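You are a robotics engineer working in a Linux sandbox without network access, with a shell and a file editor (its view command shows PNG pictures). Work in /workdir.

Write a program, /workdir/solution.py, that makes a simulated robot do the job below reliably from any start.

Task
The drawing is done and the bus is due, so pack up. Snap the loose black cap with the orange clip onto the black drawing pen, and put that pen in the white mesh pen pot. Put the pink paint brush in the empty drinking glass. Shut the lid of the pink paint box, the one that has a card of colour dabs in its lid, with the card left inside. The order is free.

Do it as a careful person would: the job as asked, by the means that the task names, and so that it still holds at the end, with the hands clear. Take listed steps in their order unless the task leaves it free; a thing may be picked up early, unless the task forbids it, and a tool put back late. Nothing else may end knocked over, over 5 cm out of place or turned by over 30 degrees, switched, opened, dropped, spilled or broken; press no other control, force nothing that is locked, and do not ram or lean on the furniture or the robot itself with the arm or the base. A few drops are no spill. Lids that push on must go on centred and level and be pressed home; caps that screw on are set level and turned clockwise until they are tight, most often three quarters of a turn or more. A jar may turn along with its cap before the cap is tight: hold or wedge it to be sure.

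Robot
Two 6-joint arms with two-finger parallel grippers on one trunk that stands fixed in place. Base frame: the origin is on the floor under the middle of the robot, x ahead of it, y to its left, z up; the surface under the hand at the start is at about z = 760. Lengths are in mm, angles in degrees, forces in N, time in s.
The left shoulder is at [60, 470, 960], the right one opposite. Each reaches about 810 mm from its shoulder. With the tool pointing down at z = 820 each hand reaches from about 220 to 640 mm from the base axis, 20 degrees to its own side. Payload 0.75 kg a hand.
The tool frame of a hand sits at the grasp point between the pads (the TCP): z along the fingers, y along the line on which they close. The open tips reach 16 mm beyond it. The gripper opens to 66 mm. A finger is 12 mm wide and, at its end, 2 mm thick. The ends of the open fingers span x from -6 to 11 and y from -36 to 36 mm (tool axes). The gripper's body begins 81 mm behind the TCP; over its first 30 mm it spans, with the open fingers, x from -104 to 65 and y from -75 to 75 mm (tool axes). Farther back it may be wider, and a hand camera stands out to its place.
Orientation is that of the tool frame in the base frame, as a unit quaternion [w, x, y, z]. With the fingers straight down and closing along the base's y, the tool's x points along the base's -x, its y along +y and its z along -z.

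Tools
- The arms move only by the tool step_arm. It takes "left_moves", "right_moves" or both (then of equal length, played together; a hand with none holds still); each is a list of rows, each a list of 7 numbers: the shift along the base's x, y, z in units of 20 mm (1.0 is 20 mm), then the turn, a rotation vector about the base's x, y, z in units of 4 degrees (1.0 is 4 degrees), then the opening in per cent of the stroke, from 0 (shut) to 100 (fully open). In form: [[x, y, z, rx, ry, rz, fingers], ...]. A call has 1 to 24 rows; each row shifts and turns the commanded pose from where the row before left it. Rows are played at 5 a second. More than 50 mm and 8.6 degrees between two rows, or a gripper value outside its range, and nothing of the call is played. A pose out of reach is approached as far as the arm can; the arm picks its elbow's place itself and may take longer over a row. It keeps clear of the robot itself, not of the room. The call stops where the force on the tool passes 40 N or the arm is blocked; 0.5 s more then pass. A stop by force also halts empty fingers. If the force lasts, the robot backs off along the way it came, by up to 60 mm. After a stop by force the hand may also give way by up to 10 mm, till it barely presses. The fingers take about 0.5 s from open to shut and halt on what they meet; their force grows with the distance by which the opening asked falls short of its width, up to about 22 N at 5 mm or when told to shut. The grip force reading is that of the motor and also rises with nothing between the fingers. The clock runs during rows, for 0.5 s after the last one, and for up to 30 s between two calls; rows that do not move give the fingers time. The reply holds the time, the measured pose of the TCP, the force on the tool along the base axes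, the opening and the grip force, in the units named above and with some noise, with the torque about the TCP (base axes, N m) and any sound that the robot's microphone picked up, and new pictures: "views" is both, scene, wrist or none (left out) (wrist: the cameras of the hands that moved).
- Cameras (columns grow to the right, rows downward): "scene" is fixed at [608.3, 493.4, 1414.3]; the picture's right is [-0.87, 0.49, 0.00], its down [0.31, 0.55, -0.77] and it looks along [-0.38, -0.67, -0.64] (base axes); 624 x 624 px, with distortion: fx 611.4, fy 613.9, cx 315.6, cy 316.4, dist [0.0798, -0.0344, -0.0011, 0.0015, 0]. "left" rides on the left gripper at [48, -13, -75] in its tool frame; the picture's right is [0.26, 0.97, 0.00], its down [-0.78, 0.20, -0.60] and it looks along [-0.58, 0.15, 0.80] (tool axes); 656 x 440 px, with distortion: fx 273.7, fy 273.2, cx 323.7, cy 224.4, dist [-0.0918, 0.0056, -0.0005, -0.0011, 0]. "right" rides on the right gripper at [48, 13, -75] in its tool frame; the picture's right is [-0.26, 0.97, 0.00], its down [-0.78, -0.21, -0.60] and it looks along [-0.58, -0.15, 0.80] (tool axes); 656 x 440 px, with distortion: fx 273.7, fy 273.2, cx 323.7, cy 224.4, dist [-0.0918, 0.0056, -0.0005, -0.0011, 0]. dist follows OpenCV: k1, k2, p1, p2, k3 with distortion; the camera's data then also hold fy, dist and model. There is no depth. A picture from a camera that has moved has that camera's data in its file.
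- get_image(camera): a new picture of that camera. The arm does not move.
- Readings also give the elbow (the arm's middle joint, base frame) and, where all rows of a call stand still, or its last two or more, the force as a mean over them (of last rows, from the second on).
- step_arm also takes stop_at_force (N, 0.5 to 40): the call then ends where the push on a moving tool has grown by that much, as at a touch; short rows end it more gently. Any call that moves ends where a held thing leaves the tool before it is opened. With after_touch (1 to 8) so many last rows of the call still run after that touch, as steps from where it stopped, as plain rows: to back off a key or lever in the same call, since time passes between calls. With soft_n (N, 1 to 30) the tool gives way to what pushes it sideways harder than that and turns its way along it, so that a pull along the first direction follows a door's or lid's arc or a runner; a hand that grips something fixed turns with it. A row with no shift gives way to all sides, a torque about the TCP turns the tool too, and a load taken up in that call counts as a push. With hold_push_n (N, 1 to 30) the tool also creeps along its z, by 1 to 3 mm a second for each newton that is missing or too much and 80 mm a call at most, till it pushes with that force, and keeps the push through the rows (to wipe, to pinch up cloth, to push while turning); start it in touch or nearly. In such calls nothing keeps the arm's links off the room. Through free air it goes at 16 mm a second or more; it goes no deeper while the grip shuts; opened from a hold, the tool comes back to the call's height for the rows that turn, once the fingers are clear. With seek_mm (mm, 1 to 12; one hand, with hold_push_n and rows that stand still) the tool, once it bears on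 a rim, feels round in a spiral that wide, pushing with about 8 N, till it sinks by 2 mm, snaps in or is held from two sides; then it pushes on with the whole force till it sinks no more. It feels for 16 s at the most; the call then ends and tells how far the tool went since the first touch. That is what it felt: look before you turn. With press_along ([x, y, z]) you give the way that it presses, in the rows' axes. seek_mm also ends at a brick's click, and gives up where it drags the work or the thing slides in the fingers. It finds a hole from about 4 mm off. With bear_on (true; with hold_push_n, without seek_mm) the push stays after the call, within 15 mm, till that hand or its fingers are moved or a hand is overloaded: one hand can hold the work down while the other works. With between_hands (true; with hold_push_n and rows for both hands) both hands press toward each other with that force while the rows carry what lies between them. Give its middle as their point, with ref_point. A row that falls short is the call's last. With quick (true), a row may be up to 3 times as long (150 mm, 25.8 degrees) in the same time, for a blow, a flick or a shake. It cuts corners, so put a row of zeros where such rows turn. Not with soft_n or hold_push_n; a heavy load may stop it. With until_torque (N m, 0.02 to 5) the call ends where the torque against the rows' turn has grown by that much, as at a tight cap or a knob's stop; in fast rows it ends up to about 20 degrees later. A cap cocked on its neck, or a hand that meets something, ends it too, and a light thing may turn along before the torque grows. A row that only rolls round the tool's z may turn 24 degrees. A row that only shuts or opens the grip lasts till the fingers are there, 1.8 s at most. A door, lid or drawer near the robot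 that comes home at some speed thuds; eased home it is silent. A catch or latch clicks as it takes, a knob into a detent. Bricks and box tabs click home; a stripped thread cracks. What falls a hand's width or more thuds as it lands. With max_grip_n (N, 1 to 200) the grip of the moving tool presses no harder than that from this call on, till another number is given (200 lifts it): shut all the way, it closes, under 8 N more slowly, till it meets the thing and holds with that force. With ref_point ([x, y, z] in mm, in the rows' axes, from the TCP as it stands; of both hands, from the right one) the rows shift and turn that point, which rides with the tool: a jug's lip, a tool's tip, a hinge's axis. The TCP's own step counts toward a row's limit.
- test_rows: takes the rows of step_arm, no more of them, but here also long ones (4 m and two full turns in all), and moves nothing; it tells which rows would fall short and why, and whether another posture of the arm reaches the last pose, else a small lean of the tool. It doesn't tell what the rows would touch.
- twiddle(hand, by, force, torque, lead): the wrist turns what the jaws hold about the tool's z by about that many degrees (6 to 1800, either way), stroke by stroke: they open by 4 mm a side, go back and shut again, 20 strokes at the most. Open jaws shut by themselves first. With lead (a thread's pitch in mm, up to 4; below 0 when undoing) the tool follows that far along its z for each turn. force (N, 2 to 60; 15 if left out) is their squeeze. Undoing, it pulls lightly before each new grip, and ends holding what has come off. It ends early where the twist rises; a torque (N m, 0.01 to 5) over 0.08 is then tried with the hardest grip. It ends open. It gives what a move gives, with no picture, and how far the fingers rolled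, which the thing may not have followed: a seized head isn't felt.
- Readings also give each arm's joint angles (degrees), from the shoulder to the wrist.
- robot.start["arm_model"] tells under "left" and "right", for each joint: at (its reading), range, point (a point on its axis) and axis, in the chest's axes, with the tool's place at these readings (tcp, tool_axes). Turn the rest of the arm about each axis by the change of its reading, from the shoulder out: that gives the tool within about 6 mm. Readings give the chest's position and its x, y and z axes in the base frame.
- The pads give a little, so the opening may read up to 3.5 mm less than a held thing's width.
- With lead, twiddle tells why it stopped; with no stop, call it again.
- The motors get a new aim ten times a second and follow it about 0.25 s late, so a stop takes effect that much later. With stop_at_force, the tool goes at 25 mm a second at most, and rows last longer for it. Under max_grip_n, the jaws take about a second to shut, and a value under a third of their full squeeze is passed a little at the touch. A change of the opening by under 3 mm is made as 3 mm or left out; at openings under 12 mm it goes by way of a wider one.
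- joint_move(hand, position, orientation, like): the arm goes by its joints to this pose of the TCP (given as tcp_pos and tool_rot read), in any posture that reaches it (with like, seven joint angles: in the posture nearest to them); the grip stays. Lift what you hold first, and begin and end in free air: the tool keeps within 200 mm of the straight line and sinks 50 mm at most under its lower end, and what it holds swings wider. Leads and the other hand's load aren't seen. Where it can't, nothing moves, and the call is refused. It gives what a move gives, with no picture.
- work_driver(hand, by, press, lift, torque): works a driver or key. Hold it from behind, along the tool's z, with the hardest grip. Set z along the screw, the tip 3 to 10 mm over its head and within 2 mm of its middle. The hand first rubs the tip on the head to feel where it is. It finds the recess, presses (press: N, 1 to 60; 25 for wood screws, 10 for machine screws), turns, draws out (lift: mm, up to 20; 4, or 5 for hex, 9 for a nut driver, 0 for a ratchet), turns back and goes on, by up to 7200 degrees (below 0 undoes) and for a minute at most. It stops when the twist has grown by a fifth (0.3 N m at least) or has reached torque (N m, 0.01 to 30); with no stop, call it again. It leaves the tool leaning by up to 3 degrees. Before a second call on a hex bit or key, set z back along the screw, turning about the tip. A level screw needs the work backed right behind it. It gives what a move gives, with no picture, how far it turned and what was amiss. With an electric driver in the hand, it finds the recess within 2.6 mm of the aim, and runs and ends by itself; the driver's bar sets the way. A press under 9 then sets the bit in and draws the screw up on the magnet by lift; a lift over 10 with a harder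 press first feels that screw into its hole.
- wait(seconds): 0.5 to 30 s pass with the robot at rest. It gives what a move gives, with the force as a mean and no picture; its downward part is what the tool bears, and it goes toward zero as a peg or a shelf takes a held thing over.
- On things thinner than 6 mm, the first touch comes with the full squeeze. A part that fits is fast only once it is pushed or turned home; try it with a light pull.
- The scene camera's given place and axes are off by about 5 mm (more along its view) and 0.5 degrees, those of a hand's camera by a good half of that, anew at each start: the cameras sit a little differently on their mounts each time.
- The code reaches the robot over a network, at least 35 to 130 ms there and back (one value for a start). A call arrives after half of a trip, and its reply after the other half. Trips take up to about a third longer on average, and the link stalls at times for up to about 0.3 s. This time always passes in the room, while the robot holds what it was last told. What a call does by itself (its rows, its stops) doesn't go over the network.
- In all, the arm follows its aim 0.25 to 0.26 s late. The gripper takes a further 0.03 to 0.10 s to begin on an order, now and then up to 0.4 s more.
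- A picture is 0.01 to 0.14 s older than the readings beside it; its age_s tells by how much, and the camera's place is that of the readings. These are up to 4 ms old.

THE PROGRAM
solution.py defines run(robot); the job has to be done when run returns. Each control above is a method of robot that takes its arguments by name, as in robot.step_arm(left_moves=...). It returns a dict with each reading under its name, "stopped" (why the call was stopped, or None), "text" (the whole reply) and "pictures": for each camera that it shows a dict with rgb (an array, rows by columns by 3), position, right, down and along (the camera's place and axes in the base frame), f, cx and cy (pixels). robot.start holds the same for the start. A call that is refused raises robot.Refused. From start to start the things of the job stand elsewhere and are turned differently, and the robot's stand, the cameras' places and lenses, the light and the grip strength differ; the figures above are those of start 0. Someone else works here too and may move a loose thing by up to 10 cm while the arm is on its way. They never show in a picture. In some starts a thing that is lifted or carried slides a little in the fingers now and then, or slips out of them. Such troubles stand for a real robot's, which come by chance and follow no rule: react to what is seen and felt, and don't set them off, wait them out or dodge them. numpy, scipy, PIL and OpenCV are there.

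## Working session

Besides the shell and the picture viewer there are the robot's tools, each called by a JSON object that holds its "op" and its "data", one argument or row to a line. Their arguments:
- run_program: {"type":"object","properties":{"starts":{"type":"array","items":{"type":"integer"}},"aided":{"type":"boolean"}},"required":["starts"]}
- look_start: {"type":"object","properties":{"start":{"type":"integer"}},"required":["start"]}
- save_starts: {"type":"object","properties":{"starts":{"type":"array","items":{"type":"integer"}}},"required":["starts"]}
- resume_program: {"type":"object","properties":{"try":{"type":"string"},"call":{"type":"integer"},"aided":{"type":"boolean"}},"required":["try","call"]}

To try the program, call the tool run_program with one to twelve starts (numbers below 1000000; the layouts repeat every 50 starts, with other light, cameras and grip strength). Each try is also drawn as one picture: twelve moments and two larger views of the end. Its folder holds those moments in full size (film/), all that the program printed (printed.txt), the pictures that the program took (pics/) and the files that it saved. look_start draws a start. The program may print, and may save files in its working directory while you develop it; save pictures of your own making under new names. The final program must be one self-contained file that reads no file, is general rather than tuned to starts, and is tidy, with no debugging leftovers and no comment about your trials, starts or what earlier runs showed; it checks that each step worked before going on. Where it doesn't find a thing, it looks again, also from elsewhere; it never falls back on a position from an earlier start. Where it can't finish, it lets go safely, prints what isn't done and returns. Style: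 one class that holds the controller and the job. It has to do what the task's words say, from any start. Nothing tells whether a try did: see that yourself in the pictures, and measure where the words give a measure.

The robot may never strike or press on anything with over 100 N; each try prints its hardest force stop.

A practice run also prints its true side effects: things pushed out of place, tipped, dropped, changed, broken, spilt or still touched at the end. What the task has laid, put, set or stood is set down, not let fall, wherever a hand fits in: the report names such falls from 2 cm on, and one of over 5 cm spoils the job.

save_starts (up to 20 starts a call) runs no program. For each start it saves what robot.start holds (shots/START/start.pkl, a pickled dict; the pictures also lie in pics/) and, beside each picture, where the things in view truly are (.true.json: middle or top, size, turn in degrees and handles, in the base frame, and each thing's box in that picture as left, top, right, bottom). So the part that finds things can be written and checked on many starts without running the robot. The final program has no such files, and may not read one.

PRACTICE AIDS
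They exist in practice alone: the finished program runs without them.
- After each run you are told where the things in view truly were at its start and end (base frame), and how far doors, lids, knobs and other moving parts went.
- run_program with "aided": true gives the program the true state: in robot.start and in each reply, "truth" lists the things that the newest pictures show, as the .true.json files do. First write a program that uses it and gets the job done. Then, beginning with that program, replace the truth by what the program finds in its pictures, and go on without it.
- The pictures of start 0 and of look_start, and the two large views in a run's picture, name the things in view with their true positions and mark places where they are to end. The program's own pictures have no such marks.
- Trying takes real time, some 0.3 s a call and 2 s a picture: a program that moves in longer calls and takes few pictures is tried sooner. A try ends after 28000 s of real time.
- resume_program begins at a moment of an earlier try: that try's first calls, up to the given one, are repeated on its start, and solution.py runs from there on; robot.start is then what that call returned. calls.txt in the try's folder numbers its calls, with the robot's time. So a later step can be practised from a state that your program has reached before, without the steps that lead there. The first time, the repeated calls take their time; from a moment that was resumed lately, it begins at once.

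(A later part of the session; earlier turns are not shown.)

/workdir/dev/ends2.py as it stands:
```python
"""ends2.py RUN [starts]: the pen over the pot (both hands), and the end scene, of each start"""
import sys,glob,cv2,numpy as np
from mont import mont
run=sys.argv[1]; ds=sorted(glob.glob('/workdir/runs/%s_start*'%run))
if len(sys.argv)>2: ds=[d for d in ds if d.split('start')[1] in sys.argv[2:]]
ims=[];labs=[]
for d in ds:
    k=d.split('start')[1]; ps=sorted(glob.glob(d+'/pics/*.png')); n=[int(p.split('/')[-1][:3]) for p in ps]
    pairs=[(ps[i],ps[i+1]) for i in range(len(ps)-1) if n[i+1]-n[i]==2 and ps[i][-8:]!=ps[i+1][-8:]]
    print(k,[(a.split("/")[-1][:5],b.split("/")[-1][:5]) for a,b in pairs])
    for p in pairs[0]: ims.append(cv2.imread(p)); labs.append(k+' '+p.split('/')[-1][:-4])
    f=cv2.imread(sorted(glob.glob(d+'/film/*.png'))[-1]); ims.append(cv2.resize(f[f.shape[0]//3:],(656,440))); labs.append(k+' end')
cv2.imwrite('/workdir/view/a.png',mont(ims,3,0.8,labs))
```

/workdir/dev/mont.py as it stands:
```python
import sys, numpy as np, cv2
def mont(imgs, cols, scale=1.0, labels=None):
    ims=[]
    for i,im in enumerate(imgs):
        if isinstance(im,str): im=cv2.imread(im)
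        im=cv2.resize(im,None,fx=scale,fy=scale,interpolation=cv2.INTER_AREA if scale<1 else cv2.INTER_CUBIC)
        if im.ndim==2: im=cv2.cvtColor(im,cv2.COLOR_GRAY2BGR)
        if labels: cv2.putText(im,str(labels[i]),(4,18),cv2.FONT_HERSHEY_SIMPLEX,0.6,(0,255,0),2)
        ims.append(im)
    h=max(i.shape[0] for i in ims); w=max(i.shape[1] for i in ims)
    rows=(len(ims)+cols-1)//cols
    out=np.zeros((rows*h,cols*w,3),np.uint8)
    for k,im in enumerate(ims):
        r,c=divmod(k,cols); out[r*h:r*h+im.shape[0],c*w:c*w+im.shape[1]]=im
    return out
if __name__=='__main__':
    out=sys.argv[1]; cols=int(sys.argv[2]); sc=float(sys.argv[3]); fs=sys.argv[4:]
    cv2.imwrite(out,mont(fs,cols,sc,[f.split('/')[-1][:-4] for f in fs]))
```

{"op": "run_program", "data": {
  "starts": [239,242,228,222,230,45,46,47,48,49]
}}

```text
start 239: the program ran to its end; ended at 730 s after 336 calls; force stops 0; side effects: none; picture: runs/053_start239/film.png
truly, at the start (base frame, mm): black drawing pen middle [480.0, -53.0, 765.0], turned 0.0 degrees; pen pot middle [542.0, -55.0, 809.0], turned -96.0 degrees; round paint brush middle [358.0, -117.0, 763.0], turned -51.0 degrees; drinking glass middle [514.0, -188.0, 813.0], turned 72.0 degrees; new paint box lid middle [489.0, 130.0, 836.0], turned to 112.7 degrees (shut 0.0, open 185.0); colour swatch card middle [487.0, 130.0, 834.0], turned -90.0 degrees; new sap green paint pan middle [375.0, 161.0, 775.0], turned -90.0 degrees; new umber paint pan middle [375.0, 142.0, 775.0], turned -90.0 degrees; new sienna paint pan middle [375.0, 180.0, 775.0], turned -90.0 degrees; new olive paint pan middle [375.0, 124.0, 775.0], turned -90.0 degrees; new sky blue paint pan middle [396.0, 161.0, 775.0], turned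 -90.0 degrees; new sepia paint pan middle [375.0, 105.0, 775.0], turned -90.0 degrees; new indigo paint pan middle [396.0, 142.0, 775.0], turned -90.0 degrees; new teal paint pan middle [396.0, 180.0, 775.0], turned -90.0 degrees; new turquoise paint pan middle [396.0, 124.0, 775.0], turned -90.0 degrees; new slate paint pan middle [375.0, 87.0, 775.0], turned -90.0 degrees
truly, at the end (base frame, mm): black drawing pen middle [532.0, -52.0, 822.0], turned -164.0 degrees; pen pot middle [542.0, -55.0, 809.0], turned -96.0 degrees; round paint brush middle [534.0, -180.0, 852.0], turned 35.0 degrees; drinking glass middle [514.0, -188.0, 813.0], turned 72.0 degrees; new paint box lid middle [396.0, 134.0, 788.0], turned to -0.0 degrees (shut 0.0, open 185.0); rosemary sprig middle [438.0, 494.0, 884.0], turned -91.0 degrees; rosemary sprig middle [441.0, 465.0, 879.0], turned -85.0 degrees; desk lamp plug middle [390.0, -360.0, 772.0], turned -90.0 degrees; glass water jug middle [459.0, 497.0, 873.0], turned -90.0 degrees; desk lamp cord middle [340.0, -481.0, 767.0]; new paint box middle [396.0, 134.0, 771.0], turned -91.0 degrees
truly, parts that move: new paint box lid turns from 0 (shut) to 185 (open) degrees: 112.7 at the start, -0 to 112.7 on the way, -0 at the end; pocket journal cover turns from 0 (shut) to 180 (open) degrees: 180 at the start, 180 to 180 on the way, 180 at the end; top sketchbook page turns from 0 (shut) to 178 (open) degrees: -0 at the start, -0 to -0 on the way, -0 at the end; used paint box lid turns from 0 (shut) to 185 (open) degrees: 183.2 at the start, 183.2 to 183.2 on the way, 183.2 at the end; desk lamp switch slides from 0 (shut) to 2 (open) mm: -0 at the start, -0 to -0 on the way, -0 at the end

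start 242: the program ran to its end; ended at 697 s after 330 calls; force stops 0; side effects: none; picture: runs/053_start242/film.png
truly, at the start (base frame, mm): black drawing pen middle [530.0, 97.0, 765.0], turned 0.0 degrees; pen pot middle [610.0, 70.0, 809.0], turned -90.0 degrees; round paint brush middle [443.0, -51.0, 763.0], turned 107.0 degrees; drinking glass middle [524.0, -223.0, 813.0], turned -93.0 degrees; new paint box lid middle [539.0, 280.0, 836.0], turned to 112.7 degrees (shut 0.0, open 185.0); desk lamp plug middle [440.0, -210.0, 772.0], turned -90.0 degrees; black pen cap middle [440.0, 179.0, 778.0], turned -90.0 degrees; new black paint pan middle [425.0, 218.0, 775.0], turned -90.0 degrees; new slate paint pan middle [425.0, 237.0, 775.0], turned -90.0 degrees; new sepia paint pan middle [425.0, 255.0, 775.0], turned -90.0 degrees; new deep green paint pan middle [446.0, 218.0, 775.0], turned -90.0 degrees; new olive paint pan middle [425.0, 274.0, 775.0], turned -90.0 degrees; new cobalt paint pan middle [446.0, 237.0, 775.0], turned -90.0 degrees; new mint green paint pan middle [446.0, 255.0, 775.0], turned -90.0 degrees; new umber paint pan middle [425.0, 292.0, 775.0], turned -90.0 degrees; new violet paint pan middle [466.0, 218.0, 775.0], turned -90.0 degrees
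truly, at the end (base frame, mm): black drawing pen middle [604.0, 70.0, 820.0], turned 44.0 degrees; pen pot middle [610.0, 70.0, 809.0], turned -90.0 degrees; round paint brush middle [545.0, -228.0, 852.0], turned -17.0 degrees; drinking glass middle [524.0, -223.0, 813.0], turned -93.0 degrees; new paint box lid middle [449.0, 280.0, 788.0], turned to -0.0 degrees (shut 0.0, open 185.0); desk lamp cord middle [390.0, -332.0, 767.0]; desk lamp plug middle [440.0, -210.0, 772.0], turned -90.0 degrees; new paint box middle [450.0, 280.0, 771.0], turned -90.0 degrees; desk lamp middle [529.0, -540.0, 988.0], turned 110.0 degrees; desk lamp switch middle [445.0, -521.0, 782.0], slid to -0.0 (shut 0.0, open 2.0)
truly, parts that move: new paint box lid turns from 0 (shut) to 185 (open) degrees: 112.7 at the start, -0 to 112.7 on the way, -0 at the end; desk lamp switch slides from 0 (shut) to 2 (open) mm: -0 at the start, -0 to -0 on the way, -0 at the end; pocket journal cover turns from 0 (shut) to 180 (open) degrees: 180 at the start, 180 to 180 on the way, 180 at the end; top sketchbook page turns from 0 (shut) to 178 (open) degrees: -0 at the start, -0 to -0 on the way, -0 at the end; used paint box lid turns from 0 (shut) to 185 (open) degrees: 183.2 at the start, 183.2 to 183.2 on the way, 183.2 at the end

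start 228: the program ran to its end; ended at 744 s after 340 calls; force stops 0; side effects: none; picture: runs/053_start228/film.png
truly, at the start (base frame, mm): black drawing pen middle [530.0, 97.0, 765.0], turned 0.0 degrees; pen pot middle [596.0, -62.0, 809.0], turned 2.0 degrees; round paint brush middle [390.0, -102.0, 763.0], turned 92.0 degrees; drinking glass middle [535.0, -229.0, 813.0], turned -46.0 degrees; new paint box lid middle [539.0, 280.0, 836.0], turned to 112.7 degrees (shut 0.0, open 185.0); colour swatch card middle [537.0, 280.0, 834.0], turned -90.0 degrees; new slate paint pan middle [425.0, 237.0, 775.0], turned -90.0 degrees; new sepia paint pan middle [425.0, 255.0, 775.0], turned -90.0 degrees; new black paint pan middle [425.0, 218.0, 775.0], turned -90.0 degrees; new olive paint pan middle [425.0, 274.0, 775.0], turned -90.0 degrees; black pen cap middle [440.0, 179.0, 778.0], turned -90.0 degrees; new umber paint pan middle [425.0, 292.0, 775.0], turned -90.0 degrees; new cobalt paint pan middle [446.0, 237.0, 775.0], turned -90.0 degrees; new mint green paint pan middle [446.0, 255.0, 775.0], turned -90.0 degrees; new deep green paint pan middle [446.0, 218.0, 775.0], turned -90.0 degrees; new turquoise paint pan middle [446.0, 274.0, 775.0], turned -90.0 degrees
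truly, at the end (base frame, mm): black drawing pen middle [575.0, -64.0, 834.0], turned -170.0 degrees; pen pot middle [596.0, -62.0, 809.0], turned 2.0 degrees; round paint brush middle [555.0, -239.0, 852.0], turned -13.0 degrees; drinking glass middle [535.0, -229.0, 813.0], turned -46.0 degrees; new paint box lid middle [448.0, 281.0, 788.0], turned to -0.0 degrees (shut 0.0, open 185.0); desk lamp cord middle [390.0, -332.0, 767.0]; new paint box middle [448.0, 280.0, 771.0], turned -90.0 degrees; desk lamp plug middle [440.0, -210.0, 772.0], turned -90.0 degrees; desk lamp middle [529.0, -540.0, 988.0], turned 110.0 degrees; desk lamp switch middle [445.0, -521.0, 782.0], slid to -0.0 (shut 0.0, open 2.0)
truly, parts that move: new paint box lid turns from 0 (shut) to 185 (open) degrees: 112.7 at the start, -0 to 112.7 on the way, -0 at the end; desk lamp switch slides from 0 (shut) to 2 (open) mm: -0 at the start, -0 to -0 on the way, -0 at the end; pocket journal cover turns from 0 (shut) to 180 (open) degrees: 180 at the start, 180 to 180 on the way, 180 at the end; top sketchbook page turns from 0 (shut) to 178 (open) degrees: -0 at the start, -0 to -0 on the way, -0 at the end; used paint box lid turns from 0 (shut) to 185 (open) degrees: 183.2 at the start, 183.2 to 183.2 on the way, 183.2 at the end

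start 222: the program ran to its end; ended at 806 s after 366 calls; force stops 0; side effects: none; picture: runs/053_start222/film.png
truly, at the start (base frame, mm): black drawing pen middle [480.0, -53.0, 765.0], turned 0.0 degrees; pen pot middle [543.0, -98.0, 809.0], turned -83.0 degrees; round paint brush middle [446.0, -174.0, 763.0], turned 1.0 degrees; drinking glass middle [424.0, -266.0, 813.0], turned 120.0 degrees; new paint box lid middle [489.0, 130.0, 836.0], turned to 112.7 degrees (shut 0.0, open 185.0); new olive paint pan middle [375.0, 124.0, 775.0], turned -90.0 degrees; new sepia paint pan middle [375.0, 105.0, 775.0], turned -90.0 degrees; new umber paint pan middle [375.0, 142.0, 775.0], turned -90.0 degrees; new slate paint pan middle [375.0, 87.0, 775.0], turned -90.0 degrees; new sap green paint pan middle [375.0, 161.0, 775.0], turned -90.0 degrees; new black paint pan middle [375.0, 68.0, 775.0], turned -90.0 degrees; colour swatch card middle [487.0, 130.0, 834.0], turned -90.0 degrees; new sienna paint pan middle [375.0, 180.0, 775.0], turned -90.0 degrees; new turquoise paint pan middle [396.0, 124.0, 775.0], turned -90.0 degrees; new mint green paint pan middle [396.0, 105.0, 775.0], turned -90.0 degrees; new indigo paint pan middle [396.0, 142.0, 775.0], turned -90.0 degrees
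truly, at the end (base frame, mm): black drawing pen middle [552.0, -82.0, 832.0], turned -145.0 degrees; pen pot middle [543.0, -98.0, 809.0], turned -83.0 degrees; round paint brush middle [445.0, -269.0, 852.0], turned -3.0 degrees; drinking glass middle [424.0, -266.0, 813.0], turned 120.0 degrees; new paint box lid middle [397.0, 132.0, 788.0], turned to -0.0 degrees (shut 0.0, open 185.0); desk lamp plug middle [390.0, -360.0, 772.0], turned -90.0 degrees; glass water jug middle [459.0, 497.0, 873.0], turned -90.0 degrees; desk lamp cord middle [340.0, -482.0, 767.0]; new paint box middle [398.0, 132.0, 771.0], turned -90.0 degrees
truly, parts that move: new paint box lid turns from 0 (shut) to 185 (open) degrees: 112.7 at the start, -0 to 112.7 on the way, -0 at the end; top sketchbook page turns from 0 (shut) to 178 (open) degrees: -0 at the start, -0 to -0 on the way, -0 at the end; pocket journal cover turns from 0 (shut) to 180 (open) degrees: 180 at the start, 180 to 180 on the way, 180 at the end; used paint box lid turns from 0 (shut) to 185 (open) degrees: 183.2 at the start, 183.2 to 183.2 on the way, 183.2 at the end; desk lamp switch slides from 0 (shut) to 2 (open) mm: -0 at the start, -0 to -0 on the way, -0 at the end
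Trouble: the hands cannot meet to pass the brush on

start 230: the program ran to its end; ended at 734 s after 330 calls; force stops 0; side effects: none; picture: runs/053_start230/film.png
truly, at the start (base frame, mm): black drawing pen middle [480.0, -103.0, 765.0], turned 0.0 degrees; pen pot middle [544.0, -147.0, 809.0], turned 176.0 degrees; round paint brush middle [307.0, -284.0, 763.0], turned 101.0 degrees; drinking glass middle [507.0, -380.0, 813.0], turned -100.0 degrees; new paint box lid middle [489.0, 80.0, 836.0], turned to 112.7 degrees (shut 0.0, open 185.0); new olive paint pan middle [375.0, 74.0, 775.0], turned -90.0 degrees; new umber paint pan middle [375.0, 92.0, 775.0], turned -90.0 degrees; new sepia paint pan middle [375.0, 55.0, 775.0], turned -90.0 degrees; new sap green paint pan middle [375.0, 111.0, 775.0], turned -90.0 degrees; new slate paint pan middle [375.0, 37.0, 775.0], turned -90.0 degrees; new sienna paint pan middle [375.0, 130.0, 775.0], turned -90.0 degrees; new black paint pan middle [375.0, 18.0, 775.0], turned -90.0 degrees; new turquoise paint pan middle [396.0, 74.0, 775.0], turned -90.0 degrees; new indigo paint pan middle [396.0, 92.0, 775.0], turned -90.0 degrees; colour swatch card middle [487.0, 80.0, 834.0], turned -90.0 degrees; new mint green paint pan middle [396.0, 55.0, 775.0], turned -90.0 degrees
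truly, at the end (base frame, mm): black drawing pen middle [561.0, -156.0, 833.0], turned -87.0 degrees; pen pot middle [544.0, -147.0, 809.0], turned 176.0 degrees; round paint brush middle [481.0, -370.0, 860.0], turned 138.0 degrees; drinking glass middle [507.0, -380.0, 813.0], turned -100.0 degrees; new paint box lid middle [398.0, 81.0, 788.0], turned to -0.0 degrees (shut 0.0, open 185.0); rosemary sprig middle [438.0, 444.0, 884.0], turned -91.0 degrees; glass water jug middle [459.0, 447.0, 873.0], turned -90.0 degrees; desk lamp plug middle [390.0, -410.0, 772.0], turned -90.0 degrees; desk lamp cord middle [340.0, -532.0, 767.0]; new paint box middle [399.0, 81.0, 771.0], turned -90.0 degrees
truly, parts that move: new paint box lid turns from 0 (shut) to 185 (open) degrees: 112.7 at the start, -0 to 112.7 on the way, -0 at the end; desk lamp switch slides from 0 (shut) to 2 (open) mm: -0 at the start, -0 to -0 on the way, -0 at the end; pocket journal cover turns from 0 (shut) to 180 (open) degrees: 180 at the start, 180 to 180 on the way, 180 at the end; top sketchbook page turns from 0 (shut) to 178 (open) degrees: -0 at the start, -0 to -0 on the way, -0 at the end; used paint box lid turns from 0 (shut) to 185 (open) degrees: 183.2 at the start, 183.2 to 183.2 on the way, 183.2 at the end

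start 45: the program ran to its end; ended at 740 s after 343 calls; force stops 0; side effects: none; picture: runs/053_start45/film.png
truly, at the start (base frame, mm): black drawing pen middle [480.0, -53.0, 765.0], turned 0.0 degrees; pen pot middle [560.0, -80.0, 809.0], turned -90.0 degrees; round paint brush middle [372.0, -188.0, 763.0], turned -10.0 degrees; drinking glass middle [477.0, -271.0, 813.0], turned 97.0 degrees; new paint box lid middle [489.0, 130.0, 836.0], turned to 112.7 degrees (shut 0.0, open 185.0); colour swatch card middle [487.0, 130.0, 834.0], turned -90.0 degrees; new sepia paint pan middle [375.0, 105.0, 775.0], turned -90.0 degrees; new olive paint pan middle [375.0, 124.0, 775.0], turned -90.0 degrees; new slate paint pan middle [375.0, 87.0, 775.0], turned -90.0 degrees; new umber paint pan middle [375.0, 142.0, 775.0], turned -90.0 degrees; new black paint pan middle [375.0, 68.0, 775.0], turned -90.0 degrees; new mint green paint pan middle [396.0, 105.0, 775.0], turned -90.0 degrees; new turquoise paint pan middle [396.0, 124.0, 775.0], turned -90.0 degrees; new sap green paint pan middle [375.0, 161.0, 775.0], turned -90.0 degrees; new cobalt paint pan middle [396.0, 87.0, 775.0], turned -90.0 degrees; new indigo paint pan middle [396.0, 142.0, 775.0], turned -90.0 degrees
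truly, at the end (base frame, mm): black drawing pen middle [579.0, -81.0, 833.0], turned -98.0 degrees; pen pot middle [559.0, -81.0, 809.0], turned -90.0 degrees; round paint brush middle [490.0, -288.0, 852.0], turned -50.0 degrees; drinking glass middle [477.0, -271.0, 813.0], turned 97.0 degrees; new paint box lid middle [398.0, 132.0, 788.0], turned to -0.0 degrees (shut 0.0, open 185.0); desk lamp plug middle [390.0, -360.0, 772.0], turned -90.0 degrees; glass water jug middle [459.0, 497.0, 873.0], turned -90.0 degrees; desk lamp cord middle [340.0, -482.0, 767.0]; new paint box middle [398.0, 132.0, 771.0], turned -90.0 degrees
truly, parts that move: new paint box lid turns from 0 (shut) to 185 (open) degrees: 112.7 at the start, -0 to 112.7 on the way, -0 at the end; desk lamp switch slides from 0 (shut) to 2 (open) mm: -0 at the start, -0 to -0 on the way, -0 at the end; pocket journal cover turns from 0 (shut) to 180 (open) degrees: 180 at the start, 180 to 180 on the way, 180 at the end; top sketchbook page turns from 0 (shut) to 178 (open) degrees: -0 at the start, -0 to -0 on the way, -0 at the end; used paint box lid turns from 0 (shut) to 185 (open) degrees: 183.2 at the start, 183.2 to 183.2 on the way, 183.2 at the end

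start 46: the program ran to its end; ended at 726 s after 325 calls; force stops 0; side effects: none; picture: runs/053_start46/film.png
truly, at the start (base frame, mm): black drawing pen middle [530.0, -53.0, 765.0], turned 0.0 degrees; pen pot middle [610.0, -80.0, 809.0], turned -90.0 degrees; round paint brush middle [530.0, -167.0, 763.0], turned -166.0 degrees; drinking glass middle [552.0, -288.0, 813.0], turned 117.0 degrees; new paint box lid middle [539.0, 130.0, 836.0], turned to 112.7 degrees (shut 0.0, open 185.0); black pen cap middle [440.0, 29.0, 778.0], turned -90.0 degrees; new sepia paint pan middle [425.0, 105.0, 775.0], turned -90.0 degrees; new olive paint pan middle [425.0, 124.0, 775.0], turned -90.0 degrees; new slate paint pan middle [425.0, 87.0, 775.0], turned -90.0 degrees; new umber paint pan middle [425.0, 142.0, 775.0], turned -90.0 degrees; new black paint pan middle [425.0, 68.0, 775.0], turned -90.0 degrees; new sap green paint pan middle [425.0, 161.0, 775.0], turned -90.0 degrees; new sienna paint pan middle [425.0, 180.0, 775.0], turned -90.0 degrees; new mint green paint pan middle [446.0, 105.0, 775.0], turned -90.0 degrees; new turquoise paint pan middle [446.0, 124.0, 775.0], turned -90.0 degrees; new cobalt paint pan middle [446.0, 87.0, 775.0], turned -90.0 degrees
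truly, at the end (base frame, mm): black drawing pen middle [594.0, -89.0, 832.0], turned 110.0 degrees; pen pot middle [610.0, -80.0, 809.0], turned -90.0 degrees; round paint brush middle [571.0, -298.0, 852.0], turned -25.0 degrees; drinking glass middle [552.0, -288.0, 813.0], turned 117.0 degrees; new paint box lid middle [441.0, 132.0, 788.0], turned to -0.0 degrees (shut 0.0, open 185.0); desk lamp plug middle [440.0, -360.0, 772.0], turned -90.0 degrees; desk lamp cord middle [390.0, -482.0, 767.0]; new paint box middle [442.0, 132.0, 771.0], turned -90.0 degrees
truly, parts that move: new paint box lid turns from 0 (shut) to 185 (open) degrees: 112.7 at the start, -0 to 113.1 on the way, -0 at the end; desk lamp switch slides from 0 (shut) to 2 (open) mm: -0 at the start, -0 to -0 on the way, -0 at the end; pocket journal cover turns from 0 (shut) to 180 (open) degrees: 180 at the start, 180 to 180 on the way, 180 at the end; top sketchbook page turns from 0 (shut) to 178 (open) degrees: -0 at the start, -0 to -0 on the way, -0 at the end; used paint box lid turns from 0 (shut) to 185 (open) degrees: 183.2 at the start, 183.2 to 183.2 on the way, 183.2 at the end

start 47: the program ran to its end; ended at 796 s after 360 calls; force stops 0; side effects: none; picture: runs/053_start47/film.png
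truly, at the start (base frame, mm): black drawing pen middle [480.0, -53.0, 765.0], turned 0.0 degrees; pen pot middle [560.0, -80.0, 809.0], turned -90.0 degrees; round paint brush middle [422.0, -131.0, 763.0], turned 104.0 degrees; drinking glass middle [513.0, -332.0, 813.0], turned 84.0 degrees; new paint box lid middle [489.0, 130.0, 836.0], turned to 112.7 degrees (shut 0.0, open 185.0); colour swatch card middle [487.0, 130.0, 834.0], turned -90.0 degrees; new umber paint pan middle [375.0, 142.0, 775.0], turned -90.0 degrees; new olive paint pan middle [375.0, 124.0, 775.0], turned -90.0 degrees; new sap green paint pan middle [375.0, 161.0, 775.0], turned -90.0 degrees; new sepia paint pan middle [375.0, 105.0, 775.0], turned -90.0 degrees; new sienna paint pan middle [375.0, 180.0, 775.0], turned -90.0 degrees; new slate paint pan middle [375.0, 87.0, 775.0], turned -90.0 degrees; new indigo paint pan middle [396.0, 142.0, 775.0], turned -90.0 degrees; new turquoise paint pan middle [396.0, 124.0, 775.0], turned -90.0 degrees; new sky blue paint pan middle [396.0, 161.0, 775.0], turned -90.0 degrees; new mint green paint pan middle [396.0, 105.0, 775.0], turned -90.0 degrees
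truly, at the end (base frame, mm): black drawing pen middle [565.0, -138.0, 832.0], turned 141.0 degrees; pen pot middle [546.0, -138.0, 809.0], turned -92.0 degrees; round paint brush middle [512.0, -353.0, 852.0], turned -94.0 degrees; drinking glass middle [513.0, -332.0, 813.0], turned 84.0 degrees; new paint box lid middle [399.0, 131.0, 788.0], turned to -0.0 degrees (shut 0.0, open 185.0); desk lamp plug middle [390.0, -360.0, 772.0], turned -90.0 degrees; desk lamp cord middle [340.0, -481.0, 767.0]; new paint box middle [399.0, 131.0, 771.0], turned -90.0 degrees
truly, parts that move: new paint box lid turns from 0 (shut) to 185 (open) degrees: 112.7 at the start, -0 to 112.7 on the way, -0 at the end; pocket journal cover turns from 0 (shut) to 180 (open) degrees: 180 at the start, 180 to 180 on the way, 180 at the end; top sketchbook page turns from 0 (shut) to 178 (open) degrees: -0 at the start, -0 to -0 on the way, -0 at the end; used paint box lid turns from 0 (shut) to 185 (open) degrees: 183.2 at the start, 183.2 to 183.2 on the way, 183.2 at the end; desk lamp switch slides from 0 (shut) to 2 (open) mm: -0 at the start, -0 to -0 on the way, -0 at the end
Trouble: the brush is not seen in the glass

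start 48: the program ran to its end; ended at 790 s after 348 calls; force stops 0; side effects: none; picture: runs/053_start48/film.png
truly, at the start (base frame, mm): black drawing pen middle [530.0, -53.0, 765.0], turned 0.0 degrees; pen pot middle [593.0, -76.0, 809.0], turned 173.0 degrees; round paint brush middle [455.0, -96.0, 763.0], turned -104.0 degrees; drinking glass middle [559.0, -304.0, 813.0], turned -53.0 degrees; new paint box lid middle [539.0, 130.0, 836.0], turned to 112.7 degrees (shut 0.0, open 185.0); new sap green paint pan middle [425.0, 161.0, 775.0], turned -90.0 degrees; new sienna paint pan middle [425.0, 180.0, 775.0], turned -90.0 degrees; new umber paint pan middle [425.0, 142.0, 775.0], turned -90.0 degrees; new olive paint pan middle [425.0, 124.0, 775.0], turned -90.0 degrees; new sepia paint pan middle [425.0, 105.0, 775.0], turned -90.0 degrees; new sky blue paint pan middle [446.0, 161.0, 775.0], turned -90.0 degrees; new teal paint pan middle [446.0, 180.0, 775.0], turned -90.0 degrees; new indigo paint pan middle [446.0, 142.0, 775.0], turned -90.0 degrees; new slate paint pan middle [425.0, 87.0, 775.0], turned -90.0 degrees; new turquoise paint pan middle [446.0, 124.0, 775.0], turned -90.0 degrees; new mint green paint pan middle [446.0, 105.0, 775.0], turned -90.0 degrees
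truly, at the end (base frame, mm): black drawing pen middle [586.0, -58.0, 833.0], turned -92.0 degrees; pen pot middle [593.0, -76.0, 809.0], turned 173.0 degrees; round paint brush middle [567.0, -284.0, 852.0], turned 61.0 degrees; drinking glass middle [559.0, -304.0, 813.0], turned -53.0 degrees; new paint box lid middle [448.0, 131.0, 788.0], turned to -0.0 degrees (shut 0.0, open 185.0); rosemary sprig middle [488.0, 494.0, 884.0], turned -91.0 degrees; rosemary sprig middle [491.0, 465.0, 879.0], turned -85.0 degrees; desk lamp plug middle [440.0, -360.0, 772.0], turned -90.0 degrees; glass water jug middle [509.0, 497.0, 873.0], turned -90.0 degrees; desk lamp cord middle [390.0, -481.0, 767.0]; new paint box middle [449.0, 131.0, 771.0], turned -90.0 degrees
truly, parts that move: new paint box lid turns from 0 (shut) to 185 (open) degrees: 112.7 at the start, -0 to 112.7 on the way, -0 at the end; desk lamp switch slides from 0 (shut) to 2 (open) mm: -0 at the start, -0 to -0 on the way, -0 at the end; pocket journal cover turns from 0 (shut) to 180 (open) degrees: 180 at the start, 180 to 180 on the way, 180 at the end; top sketchbook page turns from 0 (shut) to 178 (open) degrees: -0 at the start, -0 to -0 on the way, -0 at the end; used paint box lid turns from 0 (shut) to 185 (open) degrees: 183.2 at the start, 183.2 to 183.2 on the way, 183.2 at the end

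start 49: the program ran to its end; ended at 726 s after 329 calls; force stops 0; side effects: none; picture: runs/053_start49/film.png
truly, at the start (base frame, mm): black drawing pen middle [480.0, -53.0, 765.0], turned 0.0 degrees; pen pot middle [560.0, -80.0, 809.0], turned -90.0 degrees; round paint brush middle [375.0, -118.0, 763.0], turned 91.0 degrees; drinking glass middle [447.0, -249.0, 813.0], turned 49.0 degrees; new paint box lid middle [489.0, 130.0, 836.0], turned to 112.7 degrees (shut 0.0, open 185.0); new sepia paint pan middle [375.0, 105.0, 775.0], turned -90.0 degrees; new olive paint pan middle [375.0, 124.0, 775.0], turned -90.0 degrees; new slate paint pan middle [375.0, 87.0, 775.0], turned -90.0 degrees; new umber paint pan middle [375.0, 142.0, 775.0], turned -90.0 degrees; new black paint pan middle [375.0, 68.0, 775.0], turned -90.0 degrees; new sap green paint pan middle [375.0, 161.0, 775.0], turned -90.0 degrees; colour swatch card middle [487.0, 130.0, 834.0], turned -90.0 degrees; new sienna paint pan middle [375.0, 180.0, 775.0], turned -90.0 degrees; new mint green paint pan middle [396.0, 105.0, 775.0], turned -90.0 degrees; new turquoise paint pan middle [396.0, 124.0, 775.0], turned -90.0 degrees; new cobalt paint pan middle [396.0, 87.0, 775.0], turned -90.0 degrees
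truly, at the end (base frame, mm): black drawing pen middle [561.0, -60.0, 833.0], turned -73.0 degrees; pen pot middle [560.0, -80.0, 809.0], turned -90.0 degrees; round paint brush middle [459.0, -232.0, 851.0], turned 53.0 degrees; drinking glass middle [447.0, -249.0, 813.0], turned 49.0 degrees; new paint box lid middle [397.0, 131.0, 788.0], turned to -0.0 degrees (shut 0.0, open 185.0); glass water jug middle [459.0, 497.0, 873.0], turned -90.0 degrees; desk lamp plug middle [390.0, -360.0, 772.0], turned -90.0 degrees; desk lamp cord middle [340.0, -482.0, 767.0]; new paint box middle [398.0, 131.0, 771.0], turned -90.0 degrees
truly, parts that move: new paint box lid turns from 0 (shut) to 185 (open) degrees: 112.7 at the start, 0 to 112.7 on the way, -0 at the end; desk lamp switch slides from 0 (shut) to 2 (open) mm: -0 at the start, -0 to -0 on the way, -0 at the end; pocket journal cover turns from 0 (shut) to 180 (open) degrees: 180 at the start, 180 to 180 on the way, 180 at the end; used paint box lid turns from 0 (shut) to 185 (open) degrees: 183.2 at the start, 183.2 to 183.2 on the way, 183.2 at the end; top sketchbook page turns from 0 (shut) to 178 (open) degrees: -0 at the start, -0 to -0 on the way, -0 at the end
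```

```bash
cd /workdir; cmp dev/core.py solution.py && cmp runs/053_start49/solution.py solution.py && cmp runs/052_start210/solution.py solution.py && echo "solution.py is the tested file"; for d in runs/052_start* runs/053_start*; do [ -s $d/printed.txt ] && echo "$d: $(cat $d/printed.txt)"; done; cd dev; export OMP_NUM_THREADS=1; rm -f ../view/a.png ../view/b.png; python3 ends2.py 053 45 46 47 48 49 >/dev/null && cp ../view/a.png ../view/b.png && python3 ends2.py 053 239 242 228 222 230 >/dev/null && ls -la ../view/a.png ../view/b.png
```

```text
solution.py is the tested file
runs/053_start222: Trouble: the hands cannot meet to pass the brush on
runs/053_start47: Trouble: the brush is not seen in the glass
-rw-r--r-- 1 agent agent 3478466 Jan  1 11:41 ../view/a.png
-rw-r--r-- 1 agent agent 3601412 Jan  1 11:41 ../view/b.png
```

View /workdir/view/b.png

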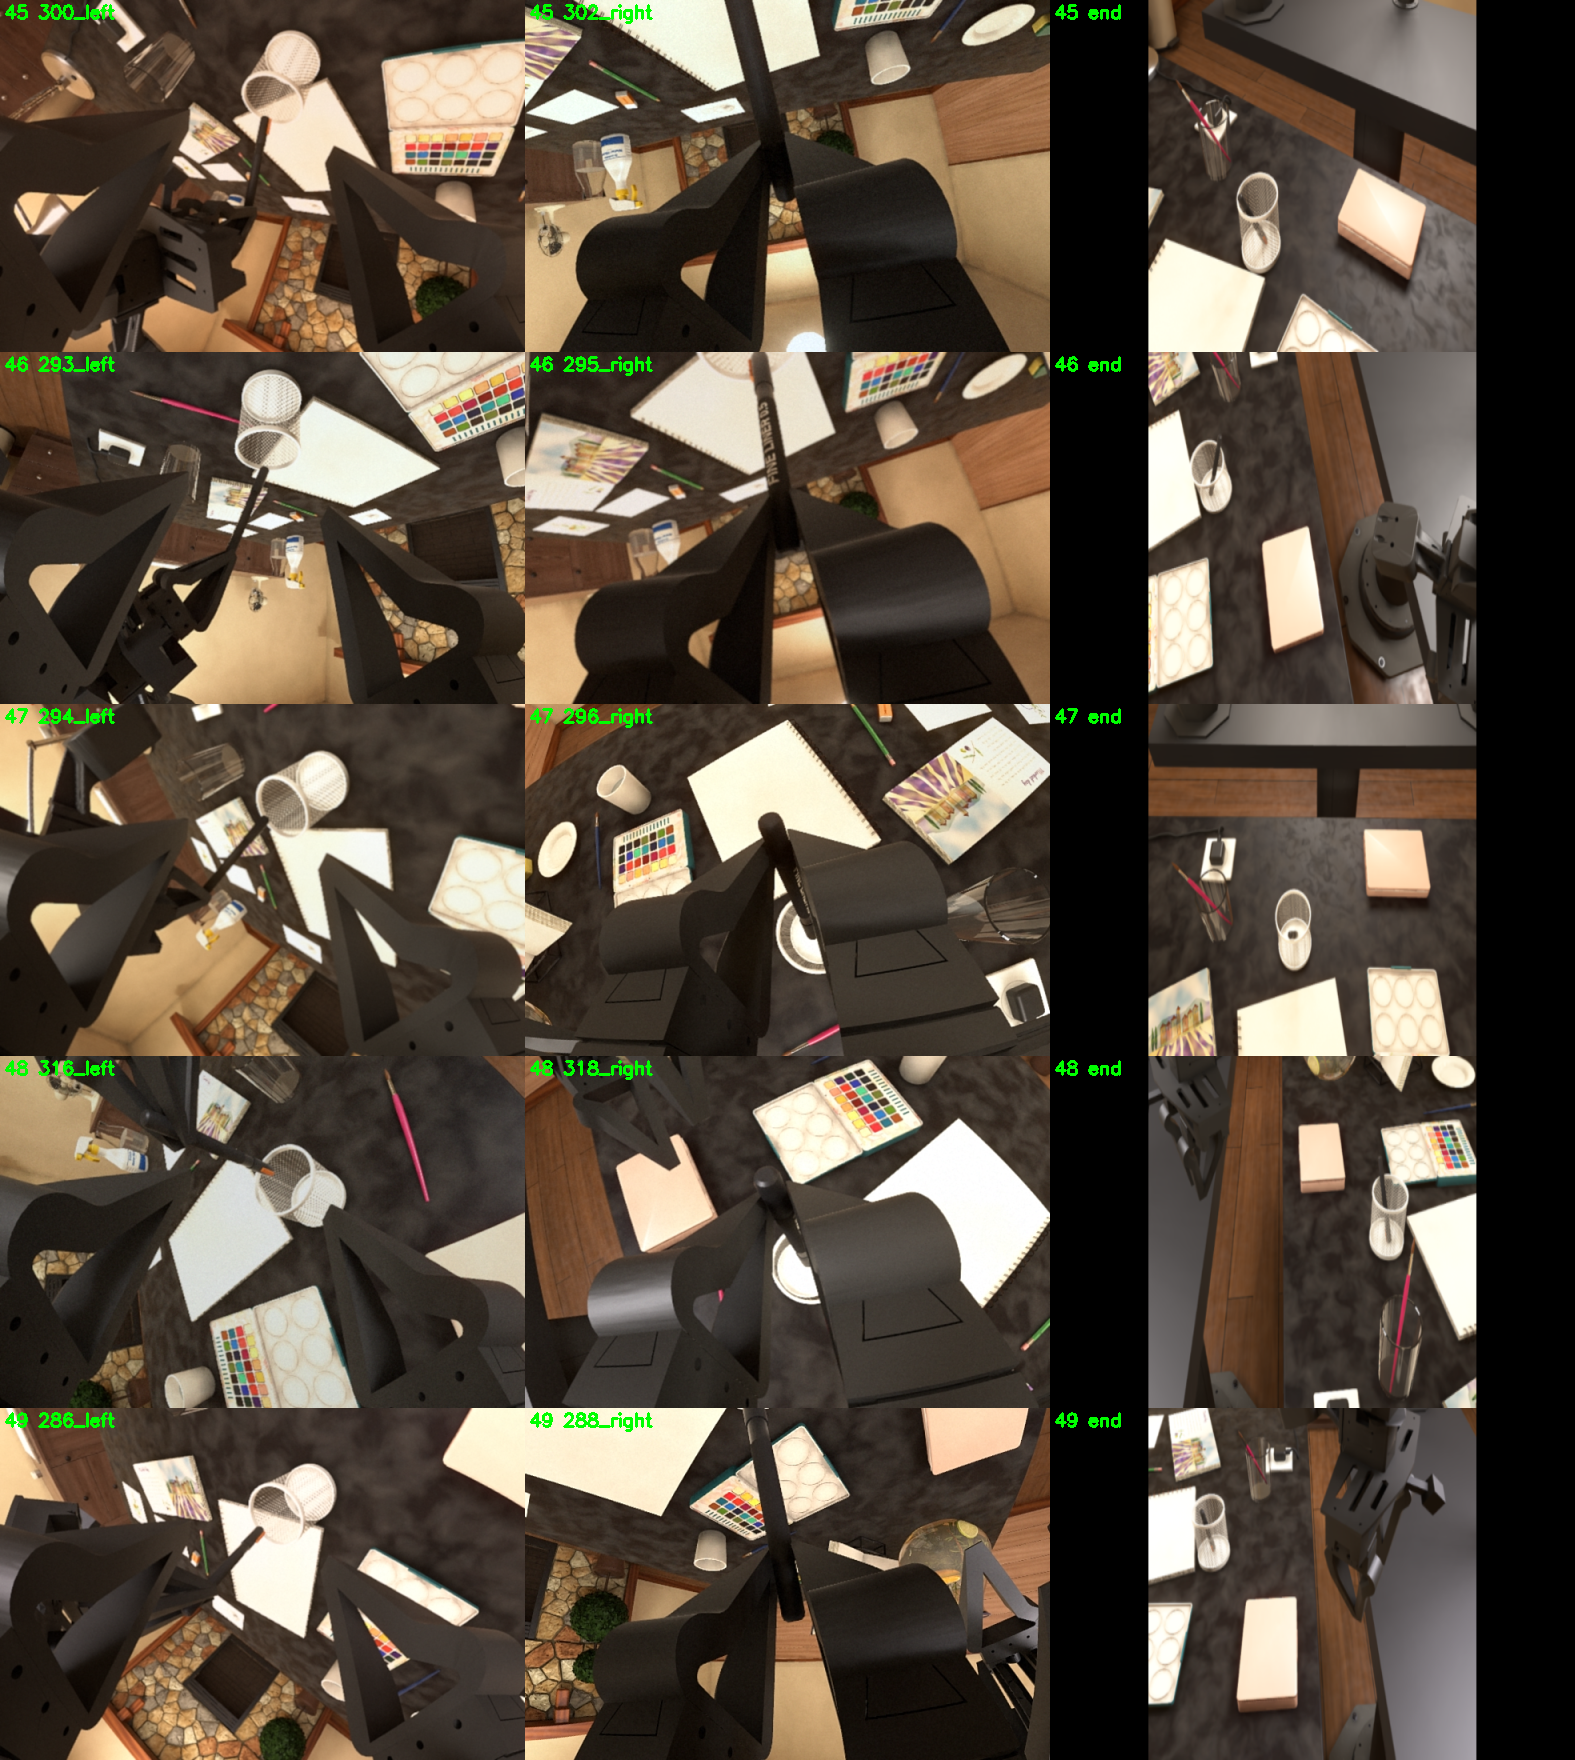

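View /workdir/view/a.png

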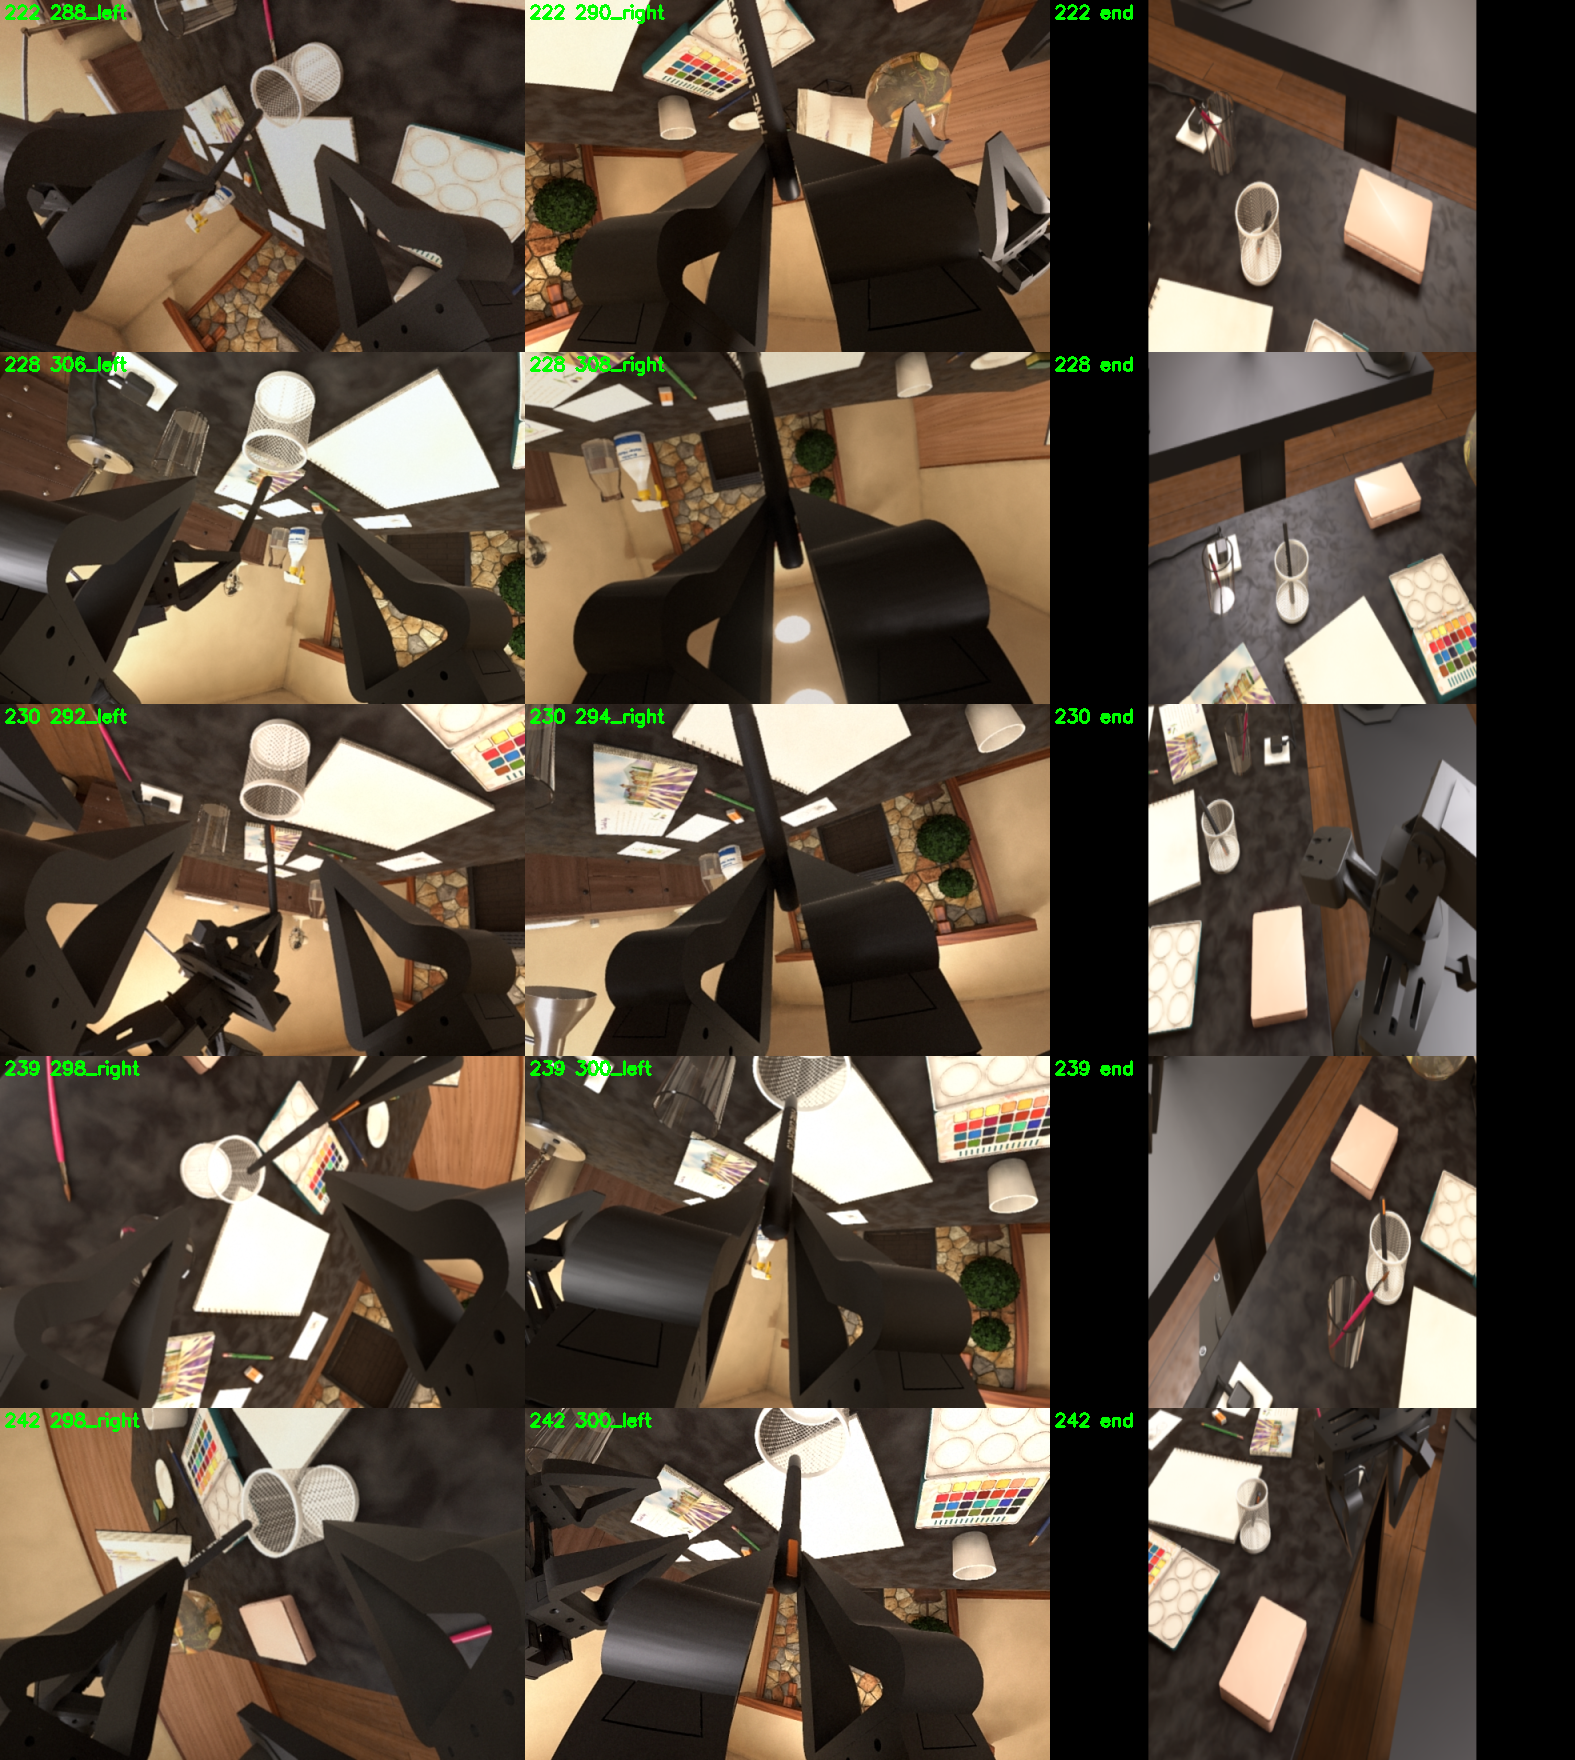

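```bash
cd /workdir && ls -la solution.py && md5sum solution.py dev/core.py && python3 -m py_compile solution.py && echo compiled && wc -l solution.py && grep -nE "truth|open\(|pickle|imwrite|imread|np\.load|np\.save" solution.py | head; grep -nE "^(class|def) " solution.py; ls -d */ | head -30; find . -name 'solution*.py' -newermt '2000-01-01' -not -path './solution.py' 2>/dev/null | sort | tail -25 | xargs -r md5sum
```

```text
-rw-r--r-- 1 agent agent 101314 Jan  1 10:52 solution.py
8352696b95db9814733741b12957956e  solution.py
8352696b95db9814733741b12957956e  dev/core.py
compiled
1935 solution.py
98:class Trouble(Exception):
102:class Slip(Trouble):
106:def unit(vector):
110:def turn(axis, angle):
118:def rotation(vector):
122:def rotation_vector(matrix):
126:def heading(angle):
131:def bearing(vector):
135:def angle_between(a, b):
139:def frame(z, x):
146:def blur(image, sigma):
150:class PackUp:
1934:def run(robot):
__pycache__/
dev/
pics/
runs/
shots/
start0/
view/
6f5b4421a0dadd6c164097fa5a993ec8  ./runs/051_start205/solution.py
6f5b4421a0dadd6c164097fa5a993ec8  ./runs/051_start206/solution.py
6f5b4421a0dadd6c164097fa5a993ec8  ./runs/051_start207/solution.py
6f5b4421a0dadd6c164097fa5a993ec8  ./runs/051_start208/solution.py
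6f5b4421a0dadd6c164097fa5a993ec8  ./runs/051_start209/solution.py
8352696b95db9814733741b12957956e  ./runs/052_start210/solution.py
8352696b95db9814733741b12957956e  ./runs/052_start211/solution.py
8352696b95db9814733741b12957956e  ./runs/052_start212/solution.py
8352696b95db9814733741b12957956e  ./runs/052_start213/solution.py
8352696b95db9814733741b12957956e  ./runs/052_start214/solution.py
8352696b95db9814733741b12957956e  ./runs/052_start215/solution.py
8352696b95db9814733741b12957956e  ./runs/052_start216/solution.py
8352696b95db9814733741b12957956e  ./runs/052_start217/solution.py
8352696b95db9814733741b12957956e  ./runs/052_start218/solution.py
8352696b95db9814733741b12957956e  ./runs/052_start219/solution.py
8352696b95db9814733741b12957956e  ./runs/053_start222/solution.py
8352696b95db9814733741b12957956e  ./runs/053_start228/solution.py
8352696b95db9814733741b12957956e  ./runs/053_start230/solution.py
8352696b95db9814733741b12957956e  ./runs/053_start239/solution.py
8352696b95db9814733741b12957956e  ./runs/053_start242/solution.py
8352696b95db9814733741b12957956e  ./runs/053_start45/solution.py
8352696b95db9814733741b12957956e  ./runs/053_start46/solution.py
8352696b95db9814733741b12957956e  ./runs/053_start47/solution.py
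8352696b95db9814733741b12957956e  ./runs/053_start48/solution.py
8352696b95db9814733741b12957956e  ./runs/053_start49/solution.py
```

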